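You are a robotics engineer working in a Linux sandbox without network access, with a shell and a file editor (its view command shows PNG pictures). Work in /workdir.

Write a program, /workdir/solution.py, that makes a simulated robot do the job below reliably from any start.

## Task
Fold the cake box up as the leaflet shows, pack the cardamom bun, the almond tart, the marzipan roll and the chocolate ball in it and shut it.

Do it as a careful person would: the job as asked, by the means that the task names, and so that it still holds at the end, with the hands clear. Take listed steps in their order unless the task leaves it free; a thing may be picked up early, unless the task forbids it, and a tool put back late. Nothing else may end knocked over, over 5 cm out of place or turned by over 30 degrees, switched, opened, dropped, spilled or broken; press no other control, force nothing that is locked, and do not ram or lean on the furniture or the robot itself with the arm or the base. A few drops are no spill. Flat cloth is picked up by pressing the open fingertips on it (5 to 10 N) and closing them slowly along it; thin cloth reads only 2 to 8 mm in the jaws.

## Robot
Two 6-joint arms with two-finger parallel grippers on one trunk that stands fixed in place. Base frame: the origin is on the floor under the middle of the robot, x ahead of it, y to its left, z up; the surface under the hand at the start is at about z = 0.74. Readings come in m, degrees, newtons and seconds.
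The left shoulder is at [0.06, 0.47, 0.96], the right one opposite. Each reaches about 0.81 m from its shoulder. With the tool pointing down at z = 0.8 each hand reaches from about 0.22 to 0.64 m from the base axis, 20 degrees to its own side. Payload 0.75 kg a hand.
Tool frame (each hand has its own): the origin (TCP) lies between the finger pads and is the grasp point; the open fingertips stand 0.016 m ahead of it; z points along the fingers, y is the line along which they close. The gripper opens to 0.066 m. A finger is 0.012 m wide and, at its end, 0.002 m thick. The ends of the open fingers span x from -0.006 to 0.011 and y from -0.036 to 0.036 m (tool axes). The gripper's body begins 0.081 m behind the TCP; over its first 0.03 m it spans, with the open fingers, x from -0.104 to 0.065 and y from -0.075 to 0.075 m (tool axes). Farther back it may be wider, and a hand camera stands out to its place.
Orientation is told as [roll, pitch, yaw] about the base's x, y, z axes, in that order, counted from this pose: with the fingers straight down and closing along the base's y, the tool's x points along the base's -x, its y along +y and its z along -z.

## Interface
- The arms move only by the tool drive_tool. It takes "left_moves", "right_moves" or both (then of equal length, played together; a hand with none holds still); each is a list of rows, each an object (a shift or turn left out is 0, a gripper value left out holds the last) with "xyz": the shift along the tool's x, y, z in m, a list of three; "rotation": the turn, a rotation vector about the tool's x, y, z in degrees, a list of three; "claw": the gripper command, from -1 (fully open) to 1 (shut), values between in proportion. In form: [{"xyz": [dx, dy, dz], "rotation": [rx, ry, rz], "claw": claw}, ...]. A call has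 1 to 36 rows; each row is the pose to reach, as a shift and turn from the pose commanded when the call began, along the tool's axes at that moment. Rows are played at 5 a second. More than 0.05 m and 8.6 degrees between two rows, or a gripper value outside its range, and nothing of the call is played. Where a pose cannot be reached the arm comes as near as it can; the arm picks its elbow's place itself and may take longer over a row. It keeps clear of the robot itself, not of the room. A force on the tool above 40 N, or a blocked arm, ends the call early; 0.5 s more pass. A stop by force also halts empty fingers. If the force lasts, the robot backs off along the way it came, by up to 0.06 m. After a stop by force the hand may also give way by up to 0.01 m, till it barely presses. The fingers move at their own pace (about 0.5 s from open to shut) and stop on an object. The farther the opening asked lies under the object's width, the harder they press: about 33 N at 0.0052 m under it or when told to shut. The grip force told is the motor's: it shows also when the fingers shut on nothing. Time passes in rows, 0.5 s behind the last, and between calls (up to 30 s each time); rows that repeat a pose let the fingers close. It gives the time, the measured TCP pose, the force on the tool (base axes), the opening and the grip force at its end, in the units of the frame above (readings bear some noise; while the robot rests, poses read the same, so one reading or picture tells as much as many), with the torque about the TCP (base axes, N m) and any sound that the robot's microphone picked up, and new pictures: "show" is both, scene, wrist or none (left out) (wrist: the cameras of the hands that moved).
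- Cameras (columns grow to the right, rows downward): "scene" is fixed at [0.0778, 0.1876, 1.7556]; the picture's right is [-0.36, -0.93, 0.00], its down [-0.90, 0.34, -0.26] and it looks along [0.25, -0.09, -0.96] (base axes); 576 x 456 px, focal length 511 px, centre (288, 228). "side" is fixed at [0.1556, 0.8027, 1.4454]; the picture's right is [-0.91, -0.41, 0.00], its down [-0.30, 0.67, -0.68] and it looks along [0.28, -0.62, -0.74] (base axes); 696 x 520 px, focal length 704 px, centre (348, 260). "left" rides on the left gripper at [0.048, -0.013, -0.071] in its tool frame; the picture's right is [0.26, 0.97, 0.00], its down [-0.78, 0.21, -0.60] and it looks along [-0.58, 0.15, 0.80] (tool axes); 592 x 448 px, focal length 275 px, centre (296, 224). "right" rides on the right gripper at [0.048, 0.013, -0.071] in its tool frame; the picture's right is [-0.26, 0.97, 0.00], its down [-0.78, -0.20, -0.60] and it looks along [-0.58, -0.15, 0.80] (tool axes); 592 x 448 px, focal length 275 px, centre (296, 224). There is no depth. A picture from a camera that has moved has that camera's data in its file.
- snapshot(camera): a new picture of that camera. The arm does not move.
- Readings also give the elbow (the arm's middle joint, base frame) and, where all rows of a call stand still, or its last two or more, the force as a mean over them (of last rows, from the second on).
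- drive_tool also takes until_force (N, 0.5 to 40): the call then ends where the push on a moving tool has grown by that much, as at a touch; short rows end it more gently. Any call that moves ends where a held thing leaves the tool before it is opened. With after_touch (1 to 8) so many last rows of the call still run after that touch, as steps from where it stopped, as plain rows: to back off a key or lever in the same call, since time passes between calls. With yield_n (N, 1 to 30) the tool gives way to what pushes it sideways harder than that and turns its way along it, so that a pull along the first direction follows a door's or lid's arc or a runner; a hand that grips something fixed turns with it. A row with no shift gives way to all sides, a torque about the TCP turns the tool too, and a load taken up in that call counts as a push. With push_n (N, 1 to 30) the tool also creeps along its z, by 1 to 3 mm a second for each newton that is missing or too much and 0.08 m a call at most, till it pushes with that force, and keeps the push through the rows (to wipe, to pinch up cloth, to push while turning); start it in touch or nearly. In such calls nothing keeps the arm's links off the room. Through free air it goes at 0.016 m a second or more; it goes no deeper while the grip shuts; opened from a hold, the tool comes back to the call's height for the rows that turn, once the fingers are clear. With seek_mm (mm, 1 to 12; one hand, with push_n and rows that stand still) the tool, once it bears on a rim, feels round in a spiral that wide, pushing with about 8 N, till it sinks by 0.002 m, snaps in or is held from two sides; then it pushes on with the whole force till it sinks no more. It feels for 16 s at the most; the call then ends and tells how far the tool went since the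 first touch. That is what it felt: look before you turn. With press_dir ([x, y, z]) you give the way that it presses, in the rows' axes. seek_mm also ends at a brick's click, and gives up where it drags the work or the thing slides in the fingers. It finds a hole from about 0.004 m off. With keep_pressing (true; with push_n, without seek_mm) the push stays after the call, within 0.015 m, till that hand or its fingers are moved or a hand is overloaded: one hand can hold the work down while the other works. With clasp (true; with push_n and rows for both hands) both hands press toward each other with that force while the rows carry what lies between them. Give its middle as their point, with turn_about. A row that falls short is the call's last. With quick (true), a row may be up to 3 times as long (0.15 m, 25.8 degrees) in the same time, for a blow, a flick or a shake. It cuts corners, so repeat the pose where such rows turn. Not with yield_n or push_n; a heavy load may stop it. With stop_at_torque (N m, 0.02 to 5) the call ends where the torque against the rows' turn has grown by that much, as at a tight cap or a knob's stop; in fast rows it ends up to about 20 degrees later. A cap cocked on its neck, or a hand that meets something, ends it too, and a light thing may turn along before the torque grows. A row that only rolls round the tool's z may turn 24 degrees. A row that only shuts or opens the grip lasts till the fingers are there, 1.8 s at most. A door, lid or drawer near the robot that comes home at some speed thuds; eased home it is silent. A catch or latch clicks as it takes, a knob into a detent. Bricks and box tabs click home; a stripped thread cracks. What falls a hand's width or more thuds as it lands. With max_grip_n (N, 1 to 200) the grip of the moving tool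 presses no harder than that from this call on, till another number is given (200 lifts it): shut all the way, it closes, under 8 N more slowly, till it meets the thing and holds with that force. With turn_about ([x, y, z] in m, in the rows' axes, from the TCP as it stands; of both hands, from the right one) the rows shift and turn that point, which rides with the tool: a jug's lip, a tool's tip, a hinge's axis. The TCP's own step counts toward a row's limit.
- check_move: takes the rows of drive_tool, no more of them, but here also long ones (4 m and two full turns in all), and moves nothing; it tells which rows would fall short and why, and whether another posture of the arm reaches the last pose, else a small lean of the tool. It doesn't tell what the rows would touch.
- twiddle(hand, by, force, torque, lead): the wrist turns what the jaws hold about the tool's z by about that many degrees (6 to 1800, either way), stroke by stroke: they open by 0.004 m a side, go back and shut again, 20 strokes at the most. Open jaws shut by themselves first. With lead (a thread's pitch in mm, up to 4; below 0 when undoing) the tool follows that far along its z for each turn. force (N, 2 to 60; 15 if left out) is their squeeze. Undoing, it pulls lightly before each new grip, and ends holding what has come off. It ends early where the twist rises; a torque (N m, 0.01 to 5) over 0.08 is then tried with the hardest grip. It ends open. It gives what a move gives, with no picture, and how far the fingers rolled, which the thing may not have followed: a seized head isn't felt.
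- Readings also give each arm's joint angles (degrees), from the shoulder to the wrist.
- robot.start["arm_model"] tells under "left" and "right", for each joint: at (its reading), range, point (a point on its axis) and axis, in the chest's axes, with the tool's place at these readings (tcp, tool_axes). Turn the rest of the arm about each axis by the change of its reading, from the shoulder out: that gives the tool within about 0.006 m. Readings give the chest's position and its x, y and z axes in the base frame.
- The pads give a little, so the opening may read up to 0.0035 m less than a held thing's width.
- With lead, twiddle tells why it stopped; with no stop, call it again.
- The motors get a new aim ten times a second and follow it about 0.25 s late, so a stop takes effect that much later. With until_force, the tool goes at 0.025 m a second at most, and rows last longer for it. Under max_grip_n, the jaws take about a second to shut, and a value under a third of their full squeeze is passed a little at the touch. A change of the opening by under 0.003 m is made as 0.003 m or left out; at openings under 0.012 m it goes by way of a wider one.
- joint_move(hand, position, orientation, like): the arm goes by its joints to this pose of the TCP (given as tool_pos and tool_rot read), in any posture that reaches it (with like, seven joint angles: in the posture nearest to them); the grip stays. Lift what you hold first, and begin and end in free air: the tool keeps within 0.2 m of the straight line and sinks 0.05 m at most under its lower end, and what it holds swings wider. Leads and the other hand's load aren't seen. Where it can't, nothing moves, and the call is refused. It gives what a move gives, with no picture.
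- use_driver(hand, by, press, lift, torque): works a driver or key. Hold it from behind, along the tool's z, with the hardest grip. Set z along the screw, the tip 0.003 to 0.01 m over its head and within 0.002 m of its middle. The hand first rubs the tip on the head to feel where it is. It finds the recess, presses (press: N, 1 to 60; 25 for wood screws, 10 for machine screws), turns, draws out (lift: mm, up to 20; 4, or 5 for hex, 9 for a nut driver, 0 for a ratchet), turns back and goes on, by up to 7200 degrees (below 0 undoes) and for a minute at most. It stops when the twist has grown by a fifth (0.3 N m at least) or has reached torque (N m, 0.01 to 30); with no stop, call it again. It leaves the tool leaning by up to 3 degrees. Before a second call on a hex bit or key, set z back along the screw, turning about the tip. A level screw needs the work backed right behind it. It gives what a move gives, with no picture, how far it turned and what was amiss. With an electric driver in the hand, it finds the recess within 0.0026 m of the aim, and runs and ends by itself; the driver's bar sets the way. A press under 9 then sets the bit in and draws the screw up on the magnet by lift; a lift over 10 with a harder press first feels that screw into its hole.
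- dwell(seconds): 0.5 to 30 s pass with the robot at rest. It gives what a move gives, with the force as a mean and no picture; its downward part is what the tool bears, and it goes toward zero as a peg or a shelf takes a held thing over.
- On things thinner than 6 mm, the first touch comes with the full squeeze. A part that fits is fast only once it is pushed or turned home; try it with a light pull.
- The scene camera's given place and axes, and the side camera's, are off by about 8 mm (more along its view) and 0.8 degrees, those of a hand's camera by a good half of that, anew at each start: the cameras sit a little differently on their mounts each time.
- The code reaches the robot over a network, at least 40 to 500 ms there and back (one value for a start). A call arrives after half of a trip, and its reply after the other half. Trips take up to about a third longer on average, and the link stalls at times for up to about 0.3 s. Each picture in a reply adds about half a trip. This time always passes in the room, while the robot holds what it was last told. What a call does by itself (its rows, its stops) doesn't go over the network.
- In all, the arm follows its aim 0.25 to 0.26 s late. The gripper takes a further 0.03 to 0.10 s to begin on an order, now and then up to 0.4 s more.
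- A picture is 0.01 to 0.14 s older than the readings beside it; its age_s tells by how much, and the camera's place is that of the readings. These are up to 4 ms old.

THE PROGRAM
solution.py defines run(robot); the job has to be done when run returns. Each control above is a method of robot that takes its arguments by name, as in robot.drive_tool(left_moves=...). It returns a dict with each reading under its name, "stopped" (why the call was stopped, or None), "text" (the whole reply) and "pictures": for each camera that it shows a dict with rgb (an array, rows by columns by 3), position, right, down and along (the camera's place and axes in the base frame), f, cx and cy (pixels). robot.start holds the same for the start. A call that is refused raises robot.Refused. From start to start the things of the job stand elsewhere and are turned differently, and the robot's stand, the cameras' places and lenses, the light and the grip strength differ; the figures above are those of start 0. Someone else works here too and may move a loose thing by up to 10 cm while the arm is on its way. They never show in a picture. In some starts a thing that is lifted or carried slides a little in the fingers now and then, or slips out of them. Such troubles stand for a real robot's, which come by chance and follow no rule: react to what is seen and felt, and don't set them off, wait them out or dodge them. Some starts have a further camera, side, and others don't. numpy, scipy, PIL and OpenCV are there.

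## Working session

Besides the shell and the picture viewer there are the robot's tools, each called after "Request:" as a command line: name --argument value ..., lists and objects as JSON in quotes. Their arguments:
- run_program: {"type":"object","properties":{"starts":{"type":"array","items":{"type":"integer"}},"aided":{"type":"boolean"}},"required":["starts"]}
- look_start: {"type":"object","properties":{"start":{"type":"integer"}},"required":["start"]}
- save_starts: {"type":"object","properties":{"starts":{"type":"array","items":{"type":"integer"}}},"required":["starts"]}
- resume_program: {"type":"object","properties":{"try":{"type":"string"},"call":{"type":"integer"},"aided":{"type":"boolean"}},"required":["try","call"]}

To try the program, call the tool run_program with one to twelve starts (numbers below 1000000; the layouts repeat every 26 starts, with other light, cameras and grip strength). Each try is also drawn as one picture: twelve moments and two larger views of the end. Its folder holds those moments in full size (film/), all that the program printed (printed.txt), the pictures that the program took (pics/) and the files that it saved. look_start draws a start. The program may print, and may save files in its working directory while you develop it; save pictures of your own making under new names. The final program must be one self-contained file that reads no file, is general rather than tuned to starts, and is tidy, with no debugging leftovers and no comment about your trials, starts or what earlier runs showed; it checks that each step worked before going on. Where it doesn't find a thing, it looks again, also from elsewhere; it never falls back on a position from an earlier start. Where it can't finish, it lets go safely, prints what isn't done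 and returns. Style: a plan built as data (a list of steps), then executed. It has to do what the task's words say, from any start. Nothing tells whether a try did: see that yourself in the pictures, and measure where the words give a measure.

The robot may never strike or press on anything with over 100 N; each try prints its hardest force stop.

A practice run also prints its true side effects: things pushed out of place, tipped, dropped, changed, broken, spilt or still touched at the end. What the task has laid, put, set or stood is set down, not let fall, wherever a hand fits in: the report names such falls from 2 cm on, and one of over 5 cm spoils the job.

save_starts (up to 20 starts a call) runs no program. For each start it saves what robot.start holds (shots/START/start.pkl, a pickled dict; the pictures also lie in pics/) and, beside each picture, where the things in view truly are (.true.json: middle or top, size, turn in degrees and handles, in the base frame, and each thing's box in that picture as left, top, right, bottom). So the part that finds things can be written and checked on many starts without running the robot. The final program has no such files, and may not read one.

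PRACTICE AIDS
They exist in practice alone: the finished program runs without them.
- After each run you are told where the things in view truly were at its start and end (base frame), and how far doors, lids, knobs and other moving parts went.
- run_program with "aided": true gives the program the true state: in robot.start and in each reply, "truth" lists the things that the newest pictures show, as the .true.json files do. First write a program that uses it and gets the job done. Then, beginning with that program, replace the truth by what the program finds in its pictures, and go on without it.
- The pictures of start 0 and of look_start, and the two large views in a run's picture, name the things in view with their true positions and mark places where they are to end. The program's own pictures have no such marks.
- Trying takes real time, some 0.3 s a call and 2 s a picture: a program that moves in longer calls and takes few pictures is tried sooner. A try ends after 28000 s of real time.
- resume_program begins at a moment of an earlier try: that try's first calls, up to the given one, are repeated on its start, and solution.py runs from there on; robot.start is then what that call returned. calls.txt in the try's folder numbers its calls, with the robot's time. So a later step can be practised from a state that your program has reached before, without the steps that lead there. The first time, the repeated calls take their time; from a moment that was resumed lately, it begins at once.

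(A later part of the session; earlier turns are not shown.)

```bash
cd /workdir; ls -l --time-style=full-iso runs/091_start2*/film.png | awk '{print $7,$9}'; sed -n '/^def roll_front/,/^def look_at_roll/p' fin_088/f_fold.py; grep -v "^TEXT\|FIT" runs/089_start204/log.txt | cut -c1-170 | sed -n '/roll_front/,$p' | head -60
```

```text
00:00:00.000000000 runs/091_start265/film.png
00:00:00.000000000 runs/091_start269/film.png
00:00:00.000000000 runs/091_start270/film.png
00:00:00.000000000 runs/091_start274/film.png
00:00:00.000000000 runs/091_start276/film.png
00:00:00.000000000 runs/091_start278/film.png
00:00:00.000000000 runs/091_start279/film.png
00:00:00.000000000 runs/091_start281/film.png
00:00:00.000000000 runs/091_start283/film.png
00:00:00.000000000 runs/091_start285/film.png
def roll_front(job, spot):
    """Push the front wall upright and the inner wall over it and down."""
    if job.angle('left side') < 86:
        place(job, Spot((360, 180, 0), (345, 90, -10), (400, 245, 10)))
        carry(job, job.box[:3].copy(), 'left')
    carry(job, clear_pose(job, spot))
    place(job, spot)
    hold_floor(job)
    tip, job.loose, job.rig.clicks = partial(straddle, job), [ROLL], 0

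    def pushing(wall, bend, lean, width=None, force=4, gap=0):
        """The inner fingertip is on the inner wall; with no width given, the outer one is behind the front wall.

        It pushes near the ridge at first, or else the weaker of the two creases there takes the whole bend.
        """
        reach, slope = np.interp(bend, (95, 120, 155), (near, near + 12, 46)), wall + bend
        top = 53.2 * polar(wall)
        spot = top + 6.7 * polar(wall + min(90, 0.65 * (bend - 20))) + reach * polar(slope)
        gap += 3.5 + (52 - reach) * np.tan(np.radians(np.clip(113 - lean - slope, 0, 40)))
        spot += gap * polar(slope - 90)
        if width is None:
            jaws, out = polar(-lean), polar(wall - 90)
            width = max((top + 2 * out - spot) @ jaws, (2 - spot @ out) / (jaws @ out))
        return tip(spot + (0, 1.5), lean, width, force * polar(min(slope + 90, wall + 185)))

    def behind(wall, lean=33, width=JAWS, force=2, gap=2):
        """The outer fingertip is on the front wall."""
        return tip(47 * polar(wall) + gap * polar(wall - 90), lean, width, force * polar(wall + 90), finger=1)

    wall, bend = job.angle('front wall'), job.angle('inner wall')
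    near = 21 if bend < 70 else 13
    if bend < 70:
        start = pushing(wall, bend, 30, 0, 0, 20)
        above = raised(start, 0.06)
        stages = [([pushing(wall + 5, bend + 3, 30, 0, 1), pushing(max(70, wall), bend + 12, 30, 0, 3),
                    pushing(85, max(55, bend + 20), 30, 0)], None),
                  ([pushing(87, max(70, bend + 22), 27, 30), pushing(88, 90, 22)], None)]
    else:
        start = behind(wall, force=0, gap=8)
        above = start._replace(place=start.place - 0.06 * start.axes[:, 2])
        stages = [([behind(wall + 10), behind(74), behind(84)], None),
                  ([behind(86, 30, 56), behind(87, 27, 48), behind(87, 24, 41), pushing(88, 95, 20)], None)]
    stages += [([pushing(89, 105, 17), pushing(89, 120, 12)], 14),
               ([pushing(89, 135, 7, force=5), pushing(89, 150, 3, force=6)], None),
               ([tip((-25, 17), 0, 29)], None), ([tip((-20, 17), 0, 22, claw=0)], 15),
               ([tip((-15, 17), 0, 17, claw=0)], 22)]
    job.travel('right', above)
    job.move('right', [start], speed=20, hold=1, free=True)
    job.expect({'front wall': 52, 'inner wall': 107})
    for aims, grip in stages:
        job.move('right', aims, speed=8, hold=4, grip=grip)
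    clinch(job)
    job.lift('left', 0.09)
    look_at_roll(job)


def look_at_roll(job):
  1423 carry<roll_front l 1235.6 [94.7 0.5 22.1] e 1.3 0.5 0.1 / -0.2 -0.2 0.1 ff 0 0 0 F 4 -2 4 b 1 w 40.0 0.0
  1425 carry<roll_front l 1237.3 [93.1 0.9 19.9] e -0.3 0.9 -2.1 / -0.1 0.3 -0.1 ff 0 0 0 F -10 9 4 b -6 w 2.0 23.5
  1427 carry<roll_front l 1238.3 [92.3 1.5 19.9] e 0.9 1.5 -3.1 / -0.1 0.3 -0.0 ff 0 0 0 F 9 -7 1 b 1 w 2.0 24.2
  1429 carry<roll_front l 1240.6 [90.4 -0.1 79.6] e -1.0 -0.1 -3.4 / 0.2 0.5 -0.0 ff 0 0 0 F -1 1 -8 b -3 w 40.0 0.0
  1431 travel<look l 1243.2 [8.0 -0.0 120.7] e 1.6 -0.0 0.7 / -0.1 -0.2 -0.1 ff 0 0 0 F 8 -13 -3 b 2 w 66.0 0.1
--- carry<roll_front 1433 t1243 338 110 -6 d -3.5 0.7 0.9 fw44 iw23 f64 rs87 rfe84 rbe81 rw92(-5) ls89 lfe86 lbe66 lw93 
  1435 travel<land l 1247.7 [-4.2 45.2 83.4] e 0.8 0.2 0.4 / 0.1 -0.3 0.9 ff 0 0 0 F 11 -8 -6 b 0 w 66.0 0.0
GLANCE l 1436 t1248 338 110 -6 d -2.7 -0.0 0.8 fw44 iw23 f64 rs87 rfe84 rbe81 rw92(-5) ls89 lfe86 lbe66 lw93 
  1438 land<hold_down l 1250.0 [-5.3 45.8 13.4] e -0.3 0.8 0.4 / 0.1 -0.3 0.4 ff 0 0 0 F -1 2 6 b -2 w 0.0 20.7
  1440 land<hold_down l 1251.2 [-6.1 45.3 3.3] e -1.1 0.3 0.3 / 0.2 -0.1 -0.2 ff 0 0 0 F -8 6 6 b -1 w 0.0 20.7
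  1442 build<hold_down l 1252.3 [-6.3 45.9 2.5] e -1.3 0.9 -0.5 / 0.8 -0.8 -1.3 ff 0 0 -14 F 2 -4 12 b 12 w 0.0 20.4
  1444 build<hold_down l 1253.3 [-6.5 46.2 2.5] e -1.5 1.2 -0.5 / 1.3 -1.1 -1.8 ff 0 0 -20 F 1 -3 20 b 23 w 0.0 19.7
  1446 build<hold_down l 1254.4 [-6.4 46.3 2.5] e -1.4 1.3 -0.5 / 1.4 -1.3 -1.9 ff 0 0 -17 F -2 -3 18 b 21 w 0.0 20.1
  1450 travel<roll_front r 1264.1 [-24.8 -157.0 92.6] e -0.4 -0.1 -5.3 / -0.5 0.1 -0.0 ff 0 0 0 F 3 2 5 b 4 w 0.0 19.7
  1452 roll_front<lock_front r 1265.5 [-25.2 -157.3 35.0] e -0.8 -0.5 -2.9 / -0.5 -0.0 -0.2 ff 0 0 0 F 4 2 5 b 0 w 0.0 20.6
  PEEK front wall=44.0 wall top=1.2 inner wall=21.7 left side=89.3 right side=86.9 left front ear=86.0 right front ear=83.6 tilt 0 338 111 -6
  1456 roll_front<lock_front r 1267.5 [-27.3 -126.2 52.5] e -2.9 1.6 -0.9 / -0.1 0.3 0.3 ff -0 1 0 F -7 -12 4 b -2 w 0.0 20.4
  PEEK front wall=49.6 wall top=1.2 inner wall=21.7 left side=89.0 right side=86.1 left front ear=86.3 right front ear=83.8 tilt 0 338 111 -6
  1460 roll_front<lock_front r 1269.3 [-31.4 -92.8 67.2] e -7.0 4.3 -1.4 / 0.1 0.6 0.2 ff -0 3 -1 F -6 -14 2 b -4 w 0.0 20.4
  PEEK front wall=73.8 wall top=1.3 inner wall=21.8 left side=88.5 right side=84.8 left front ear=88.3 right front ear=87.2 tilt 0 338 111 -6
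  1464 roll_front<lock_front r 1271.8 [-32.6 -72.2 63.7] e -8.2 0.1 -6.1 / -1.0 0.7 0.7 ff -0 4 -5 F -8 -23 7 b -1 w 0.0 21.1
  PEEK front wall=91.2 wall top=9.2 inner wall=23.0 left side=88.1 right side=84.4 left front ear=109.7 right front ear=100.9 tilt 0 338 112 -6
  1468 roll_front<lock_front r 1273.2 [-32.1 -65.4 65.6] e -7.5 2.2 -1.8 / -0.5 -0.3 1.0 ff -0 3 -7 F -4 -13 11 b 5 w 22.4 0.8
  PEEK front wall=91.1 wall top=20.6 inner wall=33.4 left side=88.1 right side=84.4 left front ear=107.2 right front ear=99.2 tilt 0 338 113 -6
  1472 roll_front<lock_front r 1275.3 [-31.8 -64.0 64.2] e -7.0 -0.6 1.2 / -1.0 -0.6 2.0 ff -0 0 -9 F -9 -14 17 b 11 w 18.9 1.1
  PEEK front wall=90.8 wall top=27.9 inner wall=39.1 left side=88.2 right side=84.3 left front ear=98.6 right front ear=94.3 tilt 0 338 113 -6
  1476 roll_front<lock_front r 1276.6 [-31.7 -62.0 61.3] e -6.9 -1.0 2.3 / -1.1 -0.4 2.0 ff 0 -1 -9 F -9 -11 15 b 9 w 19.2 1.9
  PEEK front wall=90.5 wall top=48.3 inner wall=39.1 left side=88.3 right side=84.5 left front ear=92.3 right front ear=93.8 tilt 0 338 113 -6
  1480 roll_front<lock_front r 1278.7 [-27.6 -54.1 43.6] e -2.9 -4.1 -5.6 / -1.4 -0.2 1.1 ff 0 -0 -6 F -7 -15 7 b 1 w 29.8 1.3
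  PEEK front wall=87.9 wall top=92.3 inner wall=42.4 left side=89.3 right side=89.3 left front ear=89.5 right front ear=89.5 tilt 0 339 113 -6
  1484 roll_front<lock_front r 1280.0 [-26.4 -48.3 33.0] e -1.7 -3.2 -2.8 / -0.8 0.1 0.7 ff 0 -0 -5 F -5 -15 6 b -1 w 34.2 1.5
  PEEK front wall=88.4 wall top=96.6 inner wall=46.5 left side=90.0 right side=90.0 left front ear=89.8 right front ear=89.7 tilt 0 339 113 -6
  1488 roll_front<lock_front r 1282.1 [-27.0 -48.6 12.0] e -2.4 -3.4 -7.8 / -1.2 0.3 0.6 ff 0 -0 -6 F -6 -16 5 b -3 w 34.2 1.2
  PEEK front wall=88.9 wall top=97.1 inner wall=62.7 left side=90.0 right side=90.0 left front ear=89.5 right front ear=89.5 tilt 0 339 113 -6
  1492 roll_front<lock_front r 1284.0 [-27.6 -49.7 14.7] e -3.1 1.4 -2.2 / -0.3 0.3 0.4 ff 0 0 0 F -7 -19 2 b -7 w 29.8 1.2
  PEEK front wall=88.8 wall top=96.4 inner wall=62.7 left side=90.0 right side=90.0 left front ear=89.5 right front ear=89.5 tilt 0 338 113 -6
  1496 roll_front<lock_front r 1285.9 [-27.7 -52.0 15.2] e -3.1 4.2 -1.8 / 0.1 0.2 0.5 ff 0 0 0 F 3 13 0 b 4 w 22.6 13.4
  PEEK front wall=88.9 wall top=93.7 inner wall=67.3 left side=90.0 right side=90.0 left front ear=89.6 right front ear=89.6 tilt 0 338 112 -6
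  1500 roll_front<lock_front r 1287.8 [-27.8 -55.3 15.7] e -3.2 5.0 -1.4 / 0.6 0.1 0.6 ff 0 0 0 F 8 29 -2 b 10 w 19.5 17.2
  PEEK front wall=88.8 wall top=84.8 inner wall=80.4 left side=90.0 right side=90.0 left front ear=89.5 right front ear=89.5 tilt 0 338 112 -6
  1504 clinch<roll_front r 1289.7 [-27.6 -66.0 16.2] e -3.1 2.8 -0.8 / 0.1 0.1 0.8 ff 0 0 0 F 5 22 -1 b 8 w 8.3 25.4
  PEEK front wall=89.9 wall top=71.0 inner wall=109.2 left side=90.0 right side=89.9 left front ear=89.6 right front ear=89.6 tilt 0 338 112 -6
  1508 clinch<roll_front r 1291.5 [-27.6 -66.0 16.2] e -3.1 2.7 -0.8 / 0.1 0.2 0.8 ff 0 0 0 F 4 18 -1 b 7 w 8.6 13.9
  PEEK front wall=89.9 wall top=71.0 inner wall=109.1 left side=90.0 right side=89.9 left front ear=89.6 right front ear=89.6 tilt 0 338 112 -6
  1512 build<clinch r 1293.5 [-27.5 -65.9 15.1] e -3.0 2.7 -0.1 / -0.1 0.6 0.6 ff 0 0 -16 F -5 -11 16 b 11 w 8.7 12.8
  1514 <genexpr> r 1294.8 [-27.5 -65.9 15.0] e -3.0 2.8 -0.2 / 0.1 0.5 0.6 ff 0 0 0 F 1 10 0 b 4 w 8.7 13.3
  1516 <genexpr> r 1298.5 [-25.7 -55.6 108.6] e -1.1 -2.5 -6.3 / -1.0 0.5 0.7 ff 0 0 0 F -1 -2 -7 b -3 w 39.8 0.2
  1518 <genexpr> l 1300.3 [-7.6 45.4 92.5] e -2.6 0.4 -0.5 / 0.3 0.1 -0.5 ff 0 0 0 F -2 -1 -10 b -3 w 0.0 20.3
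  1522 travel<park r 1308.1 [2.3 -459.3 243.8] e -1.3 1.9 3.8 / 0.7 -0.3 0.4 ff 0 0 0 F 9 6 3 b 5 w 65.8 0.1
  1524 travel<look l 1313.6 [-0.9 36.9 144.5] e -0.9 1.9 -0.5 / 0.7 0.3 -0.5 ff 0 0 0 F -9 10 -1 b -5 w 65.6 0.1
--- survey<look_at_roll 1526 t1314 338 112 -6 d -3.5 0.7 0.9 fw90 iw179 f64 rs90 rfe90 rbe81 rw92(-5) ls90 lfe90 lbe66 lw93 
=== end None 1526 t1314 338 112 -6 d -3.5 0.7 0.9 fw90 iw179 f64 rs90 rfe90 rbe81 rw92(-5) ls90 lfe90 lbe66 lw93 
=== STEP 15 set the back ears square 1526 t1314
=== HALT 1526 1313.6
=== cpu 2 mem 127700
```

```bash
cd /workdir; sed -n 1400,1405p runs/091_start279/calls.txt | cut -c1-300; ls runs/091_start279/pics | tail -5; cat runs/091_start279/printed.txt; sed -n '/^class Rig/,$p' fin/c_arm.py
```

```text
1400 1242.8 s drive_tool
1401 1242.9 s check_move
1402 1243.9 s drive_tool
1403 1244.0 s check_move
1404 1245.0 s drive_tool
1405 1245.1 s check_move
990_left.png
991_scene.json
991_scene.png
994_left.json
994_left.png
Could not roll the inner wall over and click it home: the box does not look as it should.
Not done: roll the inner wall over and click it home; set the back ears square; raise the back wall and lid; pack the cardamom bun; pack the almond tart; pack the marzipan roll; pack the chocolate ball; shut the lid
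class Rig:
    """Both arms and the cameras."""

    def __init__(self, robot):
        self.robot, self.reply, self.clicks, self.scene_pose = robot, robot.start, 0, None
        self.arms = {hand: Arm(hand, robot.start) for hand in SHOULDER}
        self.gains = {camera: white_balance(data['rgb']) for camera, data in robot.start['pictures'].items()}

    def listen(self, reply):
        self.clicks += sum(line.count('click') for line in reply['text'].split('\n') if line.startswith('heard'))
        return reply

    def take(self, reply):
        self.reply = self.listen(reply)
        for arm in self.arms.values():
            arm.read(reply)

    def dwell(self, seconds):
        self.take(self.robot.dwell(seconds=seconds))

    def picture(self, camera):
        data = self.robot.snapshot(camera=camera)['pictures'][camera]
        picture = Picture(camera, data, self.gains[camera], self.arms[camera].q if camera in self.arms else None)
        if camera in self.arms:
            picture.place, picture.axes = camera_pose(camera, self.arms[camera].calibration, picture.q)
        elif self.scene_pose:
            picture.place, picture.axes = self.scene_pose
        return picture

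    def move(self, ways, speed=25, swing=5, hold=0, free=False, grip=None):
        """Take hands through lists of aims, at so many mm and degrees a row; False if a force stopped them.

        hold repeats the last row, grip limits the squeeze from now on, and in free air the arms
        learn from where they come to rest. A stop slackens both arms, so a holding hand bears on again.
        """
        plans = {hand: self.arms[hand].plan(aims, speed, swing) for hand, aims in ways.items()}
        count = max(len(plan) for plan in plans.values()) + hold
        rows = [{hand: plan[min(i, len(plan) - 1)] for hand, plan in plans.items()} for i in range(count)]
        before = {hand: self.arms[hand].drive.q for hand in ways}
        for _ in range(count + 3):
            rows = rows[self.play(rows, {} if grip is None else {'max_grip_n': grip}):]
            stopped = self.reply['stopped']
            for hand, arm in self.arms.items():
                if stopped and hand not in ways and arm.aim.force.any():
                    self.play([{hand: arm.follow(arm.drive, arm.aim)}] * 3, {})
            if stopped and 'held' not in stopped:
                for hand in ways:
                    self.arms[hand].restart()
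                return False
            if not rows:
                break
        for hand in ways if free else ():
            arm = self.arms[hand]
            arm.bias += 0.4 * (np.abs(arm.drive.q - before[hand]) > DEAD_BAND) * (arm.q - arm.drive.q)
        return True

    def prepare(self, rows):
        """As many of the rows as fit into one call, checked by the robot, and the row that each move is from."""
        start = {hand: self.arms[hand].drive.command for hand in rows[0]}
        last, moves, source = start, {f'{hand}_moves': [] for hand in start}, []
        for i, row in enumerate(rows):
            parts = max(steps_between(last[hand], drive.command, 0.049, 8.4) for hand, drive in row.items())
            if i and (len(source) + parts > 36 or any(steps_between(start[hand], drive.command, 9, 150) > 1
                                                      for hand, drive in row.items())):
                break
            for hand, drive in row.items():
                origin, axes = start[hand]
                claw = {} if drive.aim.claw is None else {'claw': float(np.clip(1 - 2 * drive.aim.claw / JAWS, -1, 1))}
                for share in ramp(0, 1, parts):
                    place, turned = between(last[hand], drive.command, share)
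                    moves[f'{hand}_moves'].append({'xyz': (axes.T @ (place - origin)).tolist(),
                                                   'rotation': turn_of(axes.T @ turned).tolist(), **claw})
            last, source = {hand: drive.command for hand, drive in row.items()}, source + [i] * parts
        if 'short' in self.listen(self.robot.check_move(**moves))['text']:
            raise Unreachable(f'the {" or ".join(start)} hand would fall short')
        return moves, source

    def rehearse(self, hand, aims):
        """Raise Unreachable if a hand could not go through these aims; nothing moves."""
        self.prepare([{hand: drive} for drive in self.arms[hand].plan(aims, 45, 8)])

    def play(self, rows, options):
        """Play as many of the rows as fit into one call, and tell how many are done."""
        moves, source = self.prepare(rows)
        self.take(self.robot.drive_tool(**moves, **options))
        stopped, short = self.reply['stopped'], re.search(r'out of reach.*?row (\d+)', self.reply['text'])
        end = re.search(r'row (\d+)', stopped) if stopped else short
        done = source[min(int(end[1]), len(source)) - 1] if end else source[-1]
        for hand, arm in self.arms.items():
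            arm.drive = rows[done].get(hand, arm.drive)
            if stopped:
                arm.drive = arm.drive._replace(command=forward(hand, arm.q))
            elif short and hand in rows[done]:
                lag = arm.drive.lag
                arm.drive = Drive(Aim(*arm.tips()), arm.q, lag, forward(hand, arm.q + lag - arm.bias))
        if short and not stopped:
            raise Unreachable(f'the {" or ".join(rows[0])} hand fell short')
        return done if stopped else done + 1

    def arc(self, hand, start, end):
        """Aims on the way from one aim to another on which the joints turn evenly."""
        arm = self.arms[hand]
        first, last = arm.joints(start, arm.drive.q), arm.joints(end)
        count = int(np.abs(last - first).max() / 0.08) + 1
        return [Aim(*arm.tips(first + (last - first) * share), end.claw) for share in ramp(0, 1, count)]


class Bearing:
    """One hand bears on the work with a steady force while it goes through rows; pose makes a row an Aim."""

    def __init__(self, rig, hand, force, pose):
        self.rig, self.arm, self.force, self.pose = rig, rig.arms[hand], force, pose
        self.asked, self.pull = 0.7 * force, np.zeros(3)

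    def aims(self, rows):
        return [self.pose(row)._replace(force=self.pull - self.asked * UP) for row in rows]

    def trim(self, moved, gain=0.45):
        """Ask for more or less force after a move; tells how much was lacking."""
        if not moved:
            self.asked *= 0.75
            return self.force
        lack = min(self.force - self.arm.borne(), 1.5 * (32 - np.linalg.norm(self.arm.force)))
        self.asked = np.clip(self.asked + np.clip(lack * gain, -6, 6), 3, 50)
        return lack

    def go(self, rows, chunk=3, hold=0, gain=0.45, speed=40, grip=None):
        """Play rows a few at a time and trim the force in between."""
        for i in range(0, len(rows), chunk):
            way, last = {self.arm.hand: self.aims(rows[i:i + chunk])}, i + chunk >= len(rows)
            lack = self.trim(self.rig.move(way, speed, 8.01, hold * last, grip=grip), gain)
        return lack

    def build(self, row, done=bool):
        for gain in (0.9, 0.8, 0.6, 0.5, 0.5):
            if -3 < self.go([row], hold=1, gain=gain) < 3 or done():
                break
```

```bash
cd /workdir; for s in 265 270 276 279 281 285; do echo $s $(grep -c . runs/091_start$s/calls.txt) $(grep -n snapshot runs/091_start$s/calls.txt | awk '{print $1}' | cut -d: -f2 | tail -50 | tr '\n' ' '); done; for s in 252 257; do echo $s; done; ls runs/091_start279/film; head -3 runs/091_start279/calls.txt; cat dev/mont.py
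```

```text
265 1662 1445 1448 1459 1460 1463 1474 1475 1478 1579 1580 1583 1586 1587 1588 1591 1594 1595 1596 1599 1602 1603 1604 1607 1610 1611 1612 1615 1618 1619 1620 1623 1626 1627 1628 1631 1634 1635 1636 1639 1642 1643 1644 1647 1650 1651 1652 1655 1658 1659 1660
270 1388 1079 1082 1116 1119 1120 1123 1146 1149 1150 1155 1176 1179 1180 1183 1219 1220 1223 1234 1235 1238 1249 1250 1253 1348 1349 1352 1355 1356 1357 1360 1363 1366 1369 1370 1371 1372 1373 1376 1377 1378 1379 1380 1381 1382 1383 1384 1385 1386 1387 1388
276 1823 1504 1536 1539 1540 1543 1564 1567 1568 1573 1596 1599 1600 1603 1635 1636 1639 1650 1651 1654 1665 1666 1669 1770 1771 1774 1777 1780 1781 1782 1783 1784 1787 1790 1793 1794 1795 1796 1797 1800 1803 1806 1807 1808 1809 1810 1813 1816 1819 1820 1821
279 2054 1923 1926 1929 1932 1935 1936 1939 1942 1945 1948 1951 1952 1955 1956 1959 1962 1965 1968 1971 1972 1975 1978 1981 1984 1987 1988 1991 1994 1997 2000 2003 2004 2015 2016 2019 2022 2023 2026 2029 2030 2033 2036 2037 2040 2043 2044 2047 2050 2051 2054
281 1915 1802 1805 1806 1807 1810 1813 1816 1819 1820 1821 1824 1827 1828 1829 1832 1835 1836 1837 1840 1843 1846 1849 1850 1851 1854 1857 1858 1859 1862 1865 1868 1871 1872 1873 1876 1879 1882 1885 1886 1887 1890 1893 1896 1899 1900 1901 1904 1907 1910 1913
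285 2124 1844 1867 1870 1871 1874 1908 1909 1912 1923 1924 1927 1938 1939 1942 2043 2044 2047 2050 2051 2054 2057 2058 2061 2064 2065 2068 2071 2072 2075 2078 2079 2082 2085 2086 2089 2092 2093 2096 2099 2100 2103 2106 2107 2110 2113 2114 2117 2120 2121 2124
252
257
00_0s.png
01_849s.png
02_1174s.png
03_1604s.png
04_1713s.png
05_1810s.png
06_1852s.png
07_1902s.png
08_1963s.png
09_1990s.png
10_1999s.png
11_2008s.png
1 0.2 s check_move
2 4.0 s drive_tool
3 4.1 s check_move
import sys,os
from PIL import Image, ImageDraw
def mont(files,out='v/a.png',cols=None,W=592):
    cols=cols or (3 if len(files)>4 else 2 if len(files)>1 else 1)
    H=int(W*0.77); rows=(len(files)+cols-1)//cols
    M=Image.new('RGB',(W*cols,H*rows))
    for i,f in enumerate(files):
        im=Image.open(f).convert('RGB'); k=min(W/im.width,H/im.height); im=im.resize((int(im.width*k),int(im.height*k)),Image.LANCZOS)
        ImageDraw.Draw(im).text((3,3),os.path.basename(f),fill=(255,0,0)); M.paste(im,((i%cols)*W,(i//cols)*H))
    M.save(out)
if __name__=='__main__':
    a=sys.argv[1:]; W=592; cols=None
    if a[0].isdigit(): W=int(a.pop(0))
    if a[0].isdigit(): cols=int(a.pop(0))
    mont(a,W=W,cols=cols)
```

View /workdir/runs/091_start279/film.png

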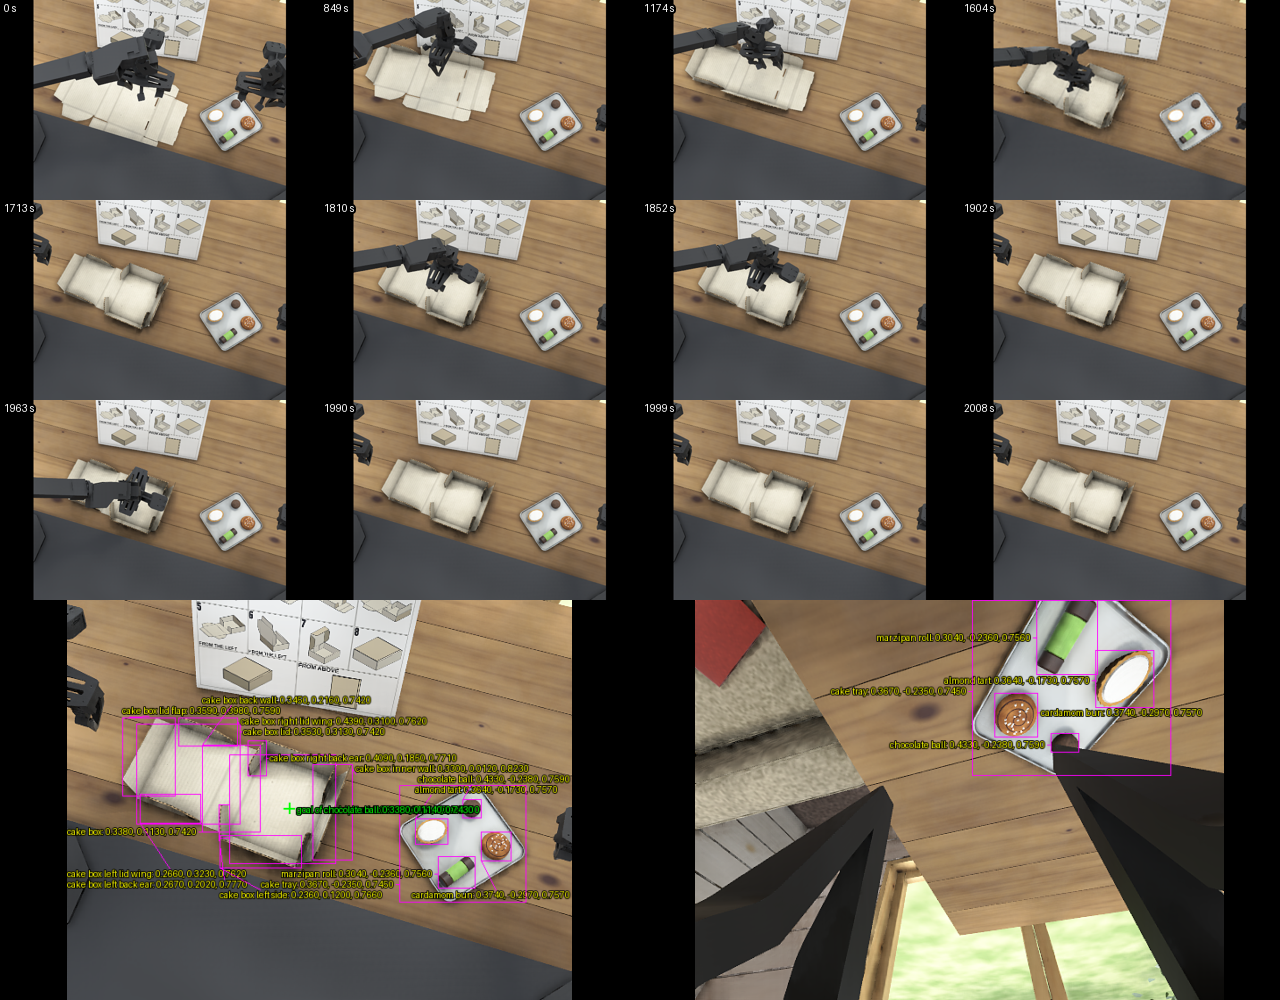

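```bash
cd /workdir; sed -n '/=== STEP 14/,$p' runs/084_start204/log.txt | grep -v "^TEXT\|FIT\|travel\|land<\|build<hold\|carry<roll_front l\|GLANCE" | cut -c1-150 | head -90
```

```text
=== STEP 14 roll the inner wall over and click it home 1388 t1204
--- carry<roll_front 1403 t1218 384 192 -6 d -5.0 0.5 0.8 fw45 iw23 f64 rs73 rfe81 rbe81 rw92(-4) ls89 lfe86 lbe67 lw93 
--- carry<roll_front 1418 t1231 338 110 -6 d -3.5 1.0 1.0 fw44 iw23 f64 rs87 rfe84 rbe81 rw92(-5) ls89 lfe86 lbe66 lw93 
  1437 roll_front<lock_front r 1252.8 [-26.3 -159.2 46.5] e -1.9 -1.3 -3.1 / -0.4 -0.0 -0.1 ff 0 0 0 F 3 2 5 b -1 w 0.0 20.5
  1439 roll_front<lock_front r 1257.0 [-30.5 -66.1 70.0] e -6.1 -0.9 -7.1 / -0.7 0.3 0.7 ff -0 3 -3 F -8 -18 4 b -3 w 0.0 20.9
  1441 roll_front<lock_front r 1259.3 [-30.0 -52.8 60.8] e -5.2 -0.4 -2.9 / -0.9 -0.5 1.2 ff -0 0 -4 F -8 -12 6 b 1 w 30.5 1.5
  1443 roll_front<lock_front r 1261.5 [-25.5 -45.2 38.5] e -0.9 -4.4 -5.8 / -1.2 -0.2 0.6 ff 0 -0 -4 F -7 -15 5 b -2 w 39.0 0.5
  1445 roll_front<lock_front r 1263.8 [-26.5 -47.0 13.3] e -1.9 -2.5 -5.8 / -0.9 0.1 0.4 ff 0 -0 -6 F -4 -9 5 b -0 w 34.9 2.3
  1447 roll_front<lock_front r 1265.5 [-26.7 -49.5 11.7] e -2.3 1.4 -5.4 / 0.2 -0.1 0.1 ff 0 0 0 F -4 -14 -2 b -9 w 30.2 3.2
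  1449 roll_front<lock_front r 1267.4 [-27.1 -60.5 9.6] e -2.6 -0.5 -7.4 / -0.2 0.1 0.4 ff 0 0 0 F 4 16 0 b 8 w 15.0 11.6
  1451 roll_front<lock_front r 1269.1 [-26.7 -66.8 9.2] e -2.2 -1.0 -7.7 / -0.7 0.2 0.3 ff 0 0 0 F 6 19 -5 b 4 w 8.3 19.8
  1453 <genexpr><ease r 1270.8 [-26.9 -64.5 9.6] e -2.4 -0.5 -10.3 / -0.7 0.2 0.4 ff 0 0 0 F 4 16 -8 b -0 w 15.9 1.4
  1455 <genexpr><ease r 1272.4 [-27.2 -66.2 11.8] e -2.7 -2.4 -11.0 / -1.1 0.4 0.7 ff 0 0 0 F 4 16 -10 b -2 w 16.4 2.9
  1457 clinch<roll_front r 1274.1 [-27.3 -69.6 12.4] e -2.8 -0.8 -10.6 / -0.4 0.2 0.7 ff 0 0 0 F 8 27 -4 b 8 w 8.3 26.2
  1459 clinch<roll_front r 1275.7 [-27.3 -69.6 12.7] e -2.8 -0.8 -10.3 / -0.3 0.2 0.8 ff 0 0 0 F 4 15 -5 b 3 w 8.5 14.7
  1461 build<clinch r 1277.5 [-26.9 -69.4 7.5] e -2.4 -0.8 -4.1 / -0.7 0.3 0.5 ff 0 0 -16 F -3 -8 21 b 16 w 8.8 13.4
  1463 build<clinch r 1278.6 [-26.8 -69.5 5.9] e -2.3 -1.1 -5.8 / -0.5 0.7 0.7 ff 0 0 -22 F 3 14 22 b 23 w 9.1 13.7
  1465 <genexpr><ease r 1279.8 [-26.6 -69.5 4.8] e -2.1 -0.8 -6.8 / -0.7 0.6 0.8 ff 0 0 0 F -10 -20 4 b -6 w 8.6 12.3
  1467 <genexpr><ease r 1281.9 [-24.9 -64.5 19.7] e -0.4 -0.0 -6.2 / -0.8 0.3 0.6 ff 0 0 0 F 1 6 -7 b -0 w 15.0 0.7
  1469 clinch<roll_front r 1283.6 [-24.8 -69.2 19.6] e -0.3 -0.2 -6.3 / -0.7 0.0 0.6 ff 0 0 0 F 8 22 -1 b 9 w 8.1 25.2
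  1471 clinch<roll_front r 1285.2 [-24.8 -69.1 19.7] e -0.3 -0.2 -6.2 / -0.7 0.0 0.6 ff 0 0 0 F 3 12 -1 b 5 w 8.3 16.6
  1473 build<clinch r 1287.0 [-24.6 -69.4 16.5] e -0.1 -0.6 -2.3 / -0.3 0.2 0.5 ff 0 0 -19 F 2 8 22 b 27 w 8.5 14.8
  1475 <genexpr><ease r 1288.4 [-24.6 -69.2 16.1] e -0.2 -0.4 -2.7 / -0.3 0.1 0.6 ff 0 0 0 F 2 9 9 b 13 w 8.4 14.3
  1477 clinch<roll_front r 1290.1 [-25.1 -69.4 18.5] e -0.6 -0.6 -7.4 / -0.5 0.2 0.6 ff 0 0 0 F 2 1 -12 b -6 w 8.3 26.3
  1479 clinch<roll_front r 1291.7 [-25.2 -69.4 18.2] e -0.7 -0.7 -7.7 / -0.5 0.2 0.6 ff 0 0 0 F 10 29 -10 b 4 w 8.7 9.1
  1481 build<clinch r 1293.2 [-25.8 -69.6 11.3] e -1.3 -1.2 -6.0 / -0.5 0.3 0.5 ff 0 0 -16 F -3 -3 16 b 9 w 9.2 10.9
  1483 build<clinch r 1294.3 [-26.8 -69.9 5.6] e -2.3 -1.4 -11.7 / -0.3 0.7 0.6 ff 0 0 -22 F 8 25 16 b 20 w 9.1 10.0
  1485 <genexpr><ease r 1295.5 [-26.9 -70.1 5.1] e -2.4 -1.4 -12.2 / -0.5 0.4 0.8 ff 0 0 0 F -3 -6 -2 b -8 w 8.7 9.8
  1487 <genexpr><ease r 1299.4 [-25.2 -40.7 110.8] e -0.4 -0.6 -5.9 / -1.1 0.2 0.7 ff 0 0 0 F -1 -4 -7 b -3 w 65.8 0.0
  1489 <genexpr><ease l 1301.2 [-5.7 45.5 94.2] e -0.7 0.5 1.2 / -0.0 0.1 -0.0 ff 0 0 0 F 0 -1 -9 b -2 w 0.0 19.7
--- survey<look_at_roll 1497 t1314 338 107 -6 d -3.6 0.9 0.9 fw52 iw107 f64 rs87 rfe85 rbe81 rw92(-5) ls89 lfe87 lbe66 lw93 
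--- carry<roll_front 1512 t1328 338 109 -5 d -3.4 1.0 0.9 fw52 iw107 f64 rs87 rfe85 rbe81 rw92(-5) ls89 lfe86 lbe66 lw93 
  1529 roll_front<lock_front r 1348.8 [-22.0 -114.8 27.3] e 1.5 -1.6 -3.3 / -0.3 0.1 -0.1 ff 0 0 0 F -5 -12 6 b -0 w 65.8 0.1
  1531 roll_front<lock_front r 1351.4 [-28.0 -80.7 45.5] e -4.4 2.7 -0.9 / 0.2 0.6 0.0 ff -0 2 0 F -7 -15 4 b -2 w 66.0 0.8
  1533 roll_front<lock_front r 1353.9 [-27.0 -63.1 56.8] e -3.3 -3.2 -5.1 / -1.5 -0.0 0.9 ff 0 -0 -4 F -3 -4 -0 b -4 w 22.1 1.8
  1535 roll_front<lock_front r 1356.0 [-23.8 -51.1 48.2] e -0.2 -3.4 -0.2 / -0.9 -0.4 0.4 ff 0 -0 -4 F -7 -14 9 b 3 w 32.2 0.7
  1537 roll_front<lock_front r 1358.2 [-24.6 -54.1 8.3] e -1.1 -8.3 -11.4 / -2.3 0.4 0.1 ff 0 -0 -6 F -7 -19 3 b -6 w 32.8 0.2
  1539 roll_front<lock_front r 1359.9 [-25.6 -53.3 14.3] e -2.1 -1.8 -2.5 / -0.7 0.0 0.3 ff 0 0 0 F -7 -19 1 b -8 w 29.1 0.9
  1541 roll_front<lock_front r 1361.5 [-25.7 -64.4 11.7] e -2.2 -1.3 -5.2 / -0.6 -0.1 0.2 ff 0 0 0 F 2 6 0 b 1 w 8.8 14.2
  1543 roll_front<lock_front r 1363.3 [-25.7 -65.0 11.8] e -2.2 0.9 -5.2 / -0.3 -0.1 0.3 ff 0 0 0 F 2 8 -8 b -3 w 8.3 20.6
  1545 clinch<roll_front r 1364.9 [-25.8 -65.5 11.9] e -2.3 3.4 -5.1 / 0.1 -0.1 0.4 ff 0 0 0 F 10 33 -7 b 7 w 8.3 20.1
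  1547 clinch<roll_front r 1366.6 [-26.0 -65.6 11.9] e -2.5 3.2 -5.1 / 0.2 -0.2 0.5 ff 0 0 0 F 9 32 -8 b 6 w 8.5 13.0
  1549 build<clinch r 1367.9 [-25.8 -65.7 11.5] e -2.3 3.0 0.6 / 0.4 -0.0 0.4 ff 0 0 -16 F 6 21 19 b 28 w 8.6 13.8
  1551 build<clinch r 1368.9 [-25.8 -65.7 11.2] e -2.3 3.1 0.3 / 0.4 0.1 0.5 ff 0 0 -11 F -4 -2 13 b 13 w 8.5 13.8
  1553 build<clinch r 1370.5 [-26.0 -65.8 10.3] e -2.6 2.9 -0.7 / 0.6 0.2 0.4 ff 0 0 -17 F 7 21 18 b 28 w 8.7 12.4
  1555 build<clinch r 1371.6 [-26.1 -65.5 9.2] e -2.6 3.1 -1.8 / 0.6 0.2 0.5 ff 0 0 -14 F 7 25 16 b 23 w 8.8 12.4
  1557 <genexpr><ease r 1372.8 [-26.1 -65.6 9.1] e -2.6 3.1 -1.9 / 0.5 -0.0 0.6 ff 0 0 0 F -4 -7 3 b -2 w 8.6 12.2
  1559 <genexpr><ease r 1374.7 [-26.0 -64.4 14.8] e -2.5 -0.0 -5.1 / -0.6 0.2 0.5 ff 0 0 0 F 5 15 -7 b -2 w 15.3 1.6
  1561 clinch<roll_front r 1376.4 [-26.1 -67.4 15.4] e -2.6 1.6 -4.6 / -0.1 0.0 0.5 ff 0 0 0 F 9 28 -2 b 10 w 8.1 25.9
  1563 clinch<roll_front r 1378.0 [-26.1 -67.3 15.4] e -2.6 1.5 -4.6 / -0.1 0.1 0.6 ff 0 0 0 F 5 18 -3 b 6 w 8.4 16.1
  1565 build<clinch r 1379.3 [-25.8 -67.4 15.3] e -2.3 1.4 0.9 / 0.3 0.1 0.5 ff 0 0 -19 F -1 2 20 b 22 w 8.4 16.5
  1567 build<clinch r 1380.8 [-26.4 -67.3 12.6] e -2.9 1.4 -1.9 / 0.6 0.3 0.3 ff 0 0 -23 F 7 20 23 b 31 w 8.5 14.4
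  1569 build<clinch r 1381.9 [-26.4 -67.3 12.2] e -2.9 1.4 -2.2 / 0.5 0.3 0.3 ff 0 0 -20 F 5 14 20 b 25 w 8.5 15.2
  1571 <genexpr><ease r 1383.2 [-26.4 -67.1 12.1] e -2.9 1.6 -2.3 / 0.1 0.4 0.4 ff 0 0 0 F 2 11 8 b 9 w 8.5 15.0
  1573 clinch<roll_front r 1384.8 [-26.6 -68.1 13.8] e -3.1 0.7 -6.2 / -0.3 0.3 0.5 ff 0 0 0 F -0 6 -7 b -6 w 8.3 26.2
  1575 clinch<roll_front r 1386.5 [-26.7 -68.1 14.2] e -3.2 0.5 -5.8 / -0.3 0.3 0.6 ff 0 0 0 F 4 17 -6 b 1 w 8.7 9.0
  1577 build<clinch r 1387.8 [-27.4 -68.6 8.7] e -3.9 -0.1 -4.5 / 0.0 0.3 0.4 ff 0 0 -16 F 6 20 15 b 22 w 9.0 10.4
  1579 <genexpr><ease r 1389.0 [-27.6 -68.6 8.3] e -4.1 0.0 -4.9 / 0.1 0.2 0.5 ff 0 0 0 F -1 5 3 b 3 w 8.7 9.2
STOP 1581 stopped in row 12 (right hand): the force on the tool passed its limit
  1583 <genexpr><ease r 1393.4 [-25.5 -81.8 19.7] e 0.0 0.0 0.0 / 0.0 0.0 0.0 ff 0 0 0 F 4 11 1 b 1 w 66.0 0.0
  1585 <genexpr><ease r 1396.5 [-26.0 -40.8 110.0] e -2.4 -0.6 -2.9 / -0.5 0.7 0.2 ff 0 0 0 F 3 7 -5 b 1 w 65.6 0.0
  1587 <genexpr><ease l 1398.3 [-8.7 43.7 90.7] e -3.7 -1.3 -2.3 / 0.2 -0.4 -1.2 ff 0 0 0 F -0 -1 -10 b -2 w 0.0 19.9
--- survey<look_at_roll 1595 t1412 335 100 -5 d -3.3 1.3 0.9 fw52(-4) iw94(+4) f64 rs86 rfe84(+3) rbe81 rw92(-5) ls89 lfe87 lbe67 lw93 
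--- carry<roll_front 1610 t1425 337 109 -6 d -2.8 0.4 0.8 fw52(-4) iw94(+3) f64 rs87 rfe85(+3) rbe81 rw92(-5) ls89 lfe87 lbe67 lw93 
  1627 roll_front<lock_front r 1446.0 [-25.4 -113.8 27.7] e -2.8 0.1 -1.8 / -0.1 0.6 0.3 ff 0 0 0 F -4 -10 5 b 0 w 65.6 0.0
  1629 roll_front<lock_front r 1448.7 [-28.0 -80.1 46.6] e -5.2 3.2 0.1 / 0.2 0.5 -0.2 ff -0 2 0 F -7 -15 2 b -5 w 65.9 0.7
  1631 roll_front<lock_front r 1451.1 [-27.4 -62.7 56.5] e -4.8 -2.0 -5.2 / -1.0 -0.2 0.6 ff 0 -0 -4 F -6 -6 -0 b -4 w 20.4 0.7
  1633 roll_front<lock_front r 1453.2 [-22.4 -50.1 47.5] e 0.3 -2.6 -1.0 / -0.4 -0.8 0.1 ff 0 -0 -4 F -7 -16 7 b 0 w 32.7 0.6
  1635 roll_front<lock_front r 1455.4 [-23.3 -51.3 11.6] e -0.8 -5.7 -8.4 / -1.4 -0.4 -0.3 ff 0 -0 -6 F -6 -19 4 b -5 w 33.2 0.7
  1637 roll_front<lock_front r 1457.1 [-24.0 -50.3 16.4] e -1.6 0.9 -0.6 / -0.1 -0.5 -0.5 ff 0 0 0 F -7 -20 2 b -7 w 29.5 1.5
  1639 roll_front<lock_front r 1458.8 [-23.5 -61.2 13.2] e -1.0 0.4 -3.8 / -0.3 -0.5 -0.3 ff 0 0 0 F 1 7 -0 b -3 w 11.8 13.4
  1641 roll_front<lock_front r 1460.4 [-23.6 -64.8 12.6] e -1.1 1.1 -4.4 / 0.1 -0.6 0.0 ff 0 0 0 F 8 28 -2 b 9 w 8.3 20.0
  1643 clinch<roll_front r 1462.1 [-23.7 -64.8 12.7] e -1.2 4.0 -4.4 / 0.6 -0.8 0.1 ff 0 0 0 F 8 32 -6 b 7 w 8.3 20.8
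  1645 clinch<roll_front r 1463.9 [-23.7 -65.0 12.8] e -1.1 3.8 -4.3 / 0.6 -0.8 -0.0 ff 0 0 0 F 5 17 -7 b 0 w 8.5 13.0
  1647 build<clinch r 1465.1 [-23.9 -65.1 12.7] e -1.4 3.6 0.9 / 0.9 -0.5 -0.1 ff 0 0 -16 F 9 25 17 b 28 w 8.6 14.2
  1649 build<clinch r 1466.2 [-24.0 -65.1 12.6] e -1.4 3.6 0.8 / 0.9 -0.5 -0.0 ff 0 0 -11 F 2 10 13 b 18 w 8.6 13.7
  1651 build<clinch r 1467.3 [-23.9 -65.1 12.6] e -1.4 3.6 0.8 / 0.9 -0.5 -0.1 ff 0 0 -15 F 1 5 16 b 19 w 8.6 13.4
  1653 build<clinch r 1468.4 [-23.9 -65.2 12.5] e -1.4 3.5 0.7 / 0.9 -0.5 -0.1 ff 0 0 -17 F 3 13 19 b 25 w 8.6 14.2
  1655 <genexpr><ease r 1469.6 [-24.0 -65.1 12.4] e -1.4 3.6 0.6 / 0.8 -0.5 0.1 ff 0 0 0 F -8 -13 2 b -2 w 8.5 12.9
  1657 clinch<roll_front r 1471.3 [-24.3 -66.5 14.5] e -1.7 2.4 -2.5 / 0.3 -0.4 0.1 ff 0 0 0 F 8 28 -11 b 2 w 8.3 25.5
  1659 clinch<roll_front r 1472.9 [-24.3 -66.5 14.9] e -1.7 2.3 -2.1 / 0.2 -0.4 0.1 ff 0 0 0 F 0 8 -11 b -6 w 8.5 16.2
  1661 build<clinch r 1474.2 [-24.7 -67.6 12.2] e -2.2 1.2 -1.7 / 0.2 -0.3 0.1 ff 0 0 -19 F 1 2 18 b 18 w 8.4 16.5
  1663 build<clinch r 1475.3 [-24.9 -67.6 11.6] e -2.3 1.1 -2.3 / 0.3 -0.4 0.1 ff 0 0 -25 F 8 22 23 b 33 w 8.5 16.2
  1665 build<clinch r 1476.3 [-24.9 -67.6 11.4] e -2.4 1.2 -2.5 / 0.1 -0.3 0.1 ff 0 0 -20 F -4 -8 16 b 11 w 8.4 16.1
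  1667 build<clinch r 1477.9 [-25.0 -67.8 9.4] e -2.5 0.9 -4.5 / 0.3 -0.0 -0.1 ff 0 0 -26 F 4 16 20 b 21 w 8.6 14.1
  1669 build<clinch r 1479.0 [-25.2 -67.9 8.7] e -2.7 0.8 -5.2 / 0.3 -0.0 -0.2 ff 0 0 -29 F 2 6 21 b 18 w 8.6 14.4
  1671 <genexpr><ease r 1480.4 [-25.4 -67.8 8.5] e -2.8 1.0 -5.4 / 0.4 -0.2 -0.0 ff 0 0 0 F 4 15 0 b 1 w 8.5 13.9
  1673 <genexpr><ease r 1482.3 [-23.7 -64.4 17.5] e -1.2 0.1 -2.4 / -0.4 -0.5 -0.1 ff 0 0 0 F -2 -2 -8 b -8 w 14.9 1.2
  1675 clinch<roll_front r 1484.0 [-23.7 -67.8 17.4] e -1.1 1.2 -2.6 / 0.2 -0.8 0.1 ff 0 0 0 F 8 25 -0 b 10 w 8.1 27.0
  1677 clinch<roll_front r 1485.6 [-23.7 -67.6 17.3] e -1.2 1.1 -2.7 / 0.3 -0.6 -0.1 ff 0 0 0 F 7 25 -0 b 10 w 8.6 9.0
```

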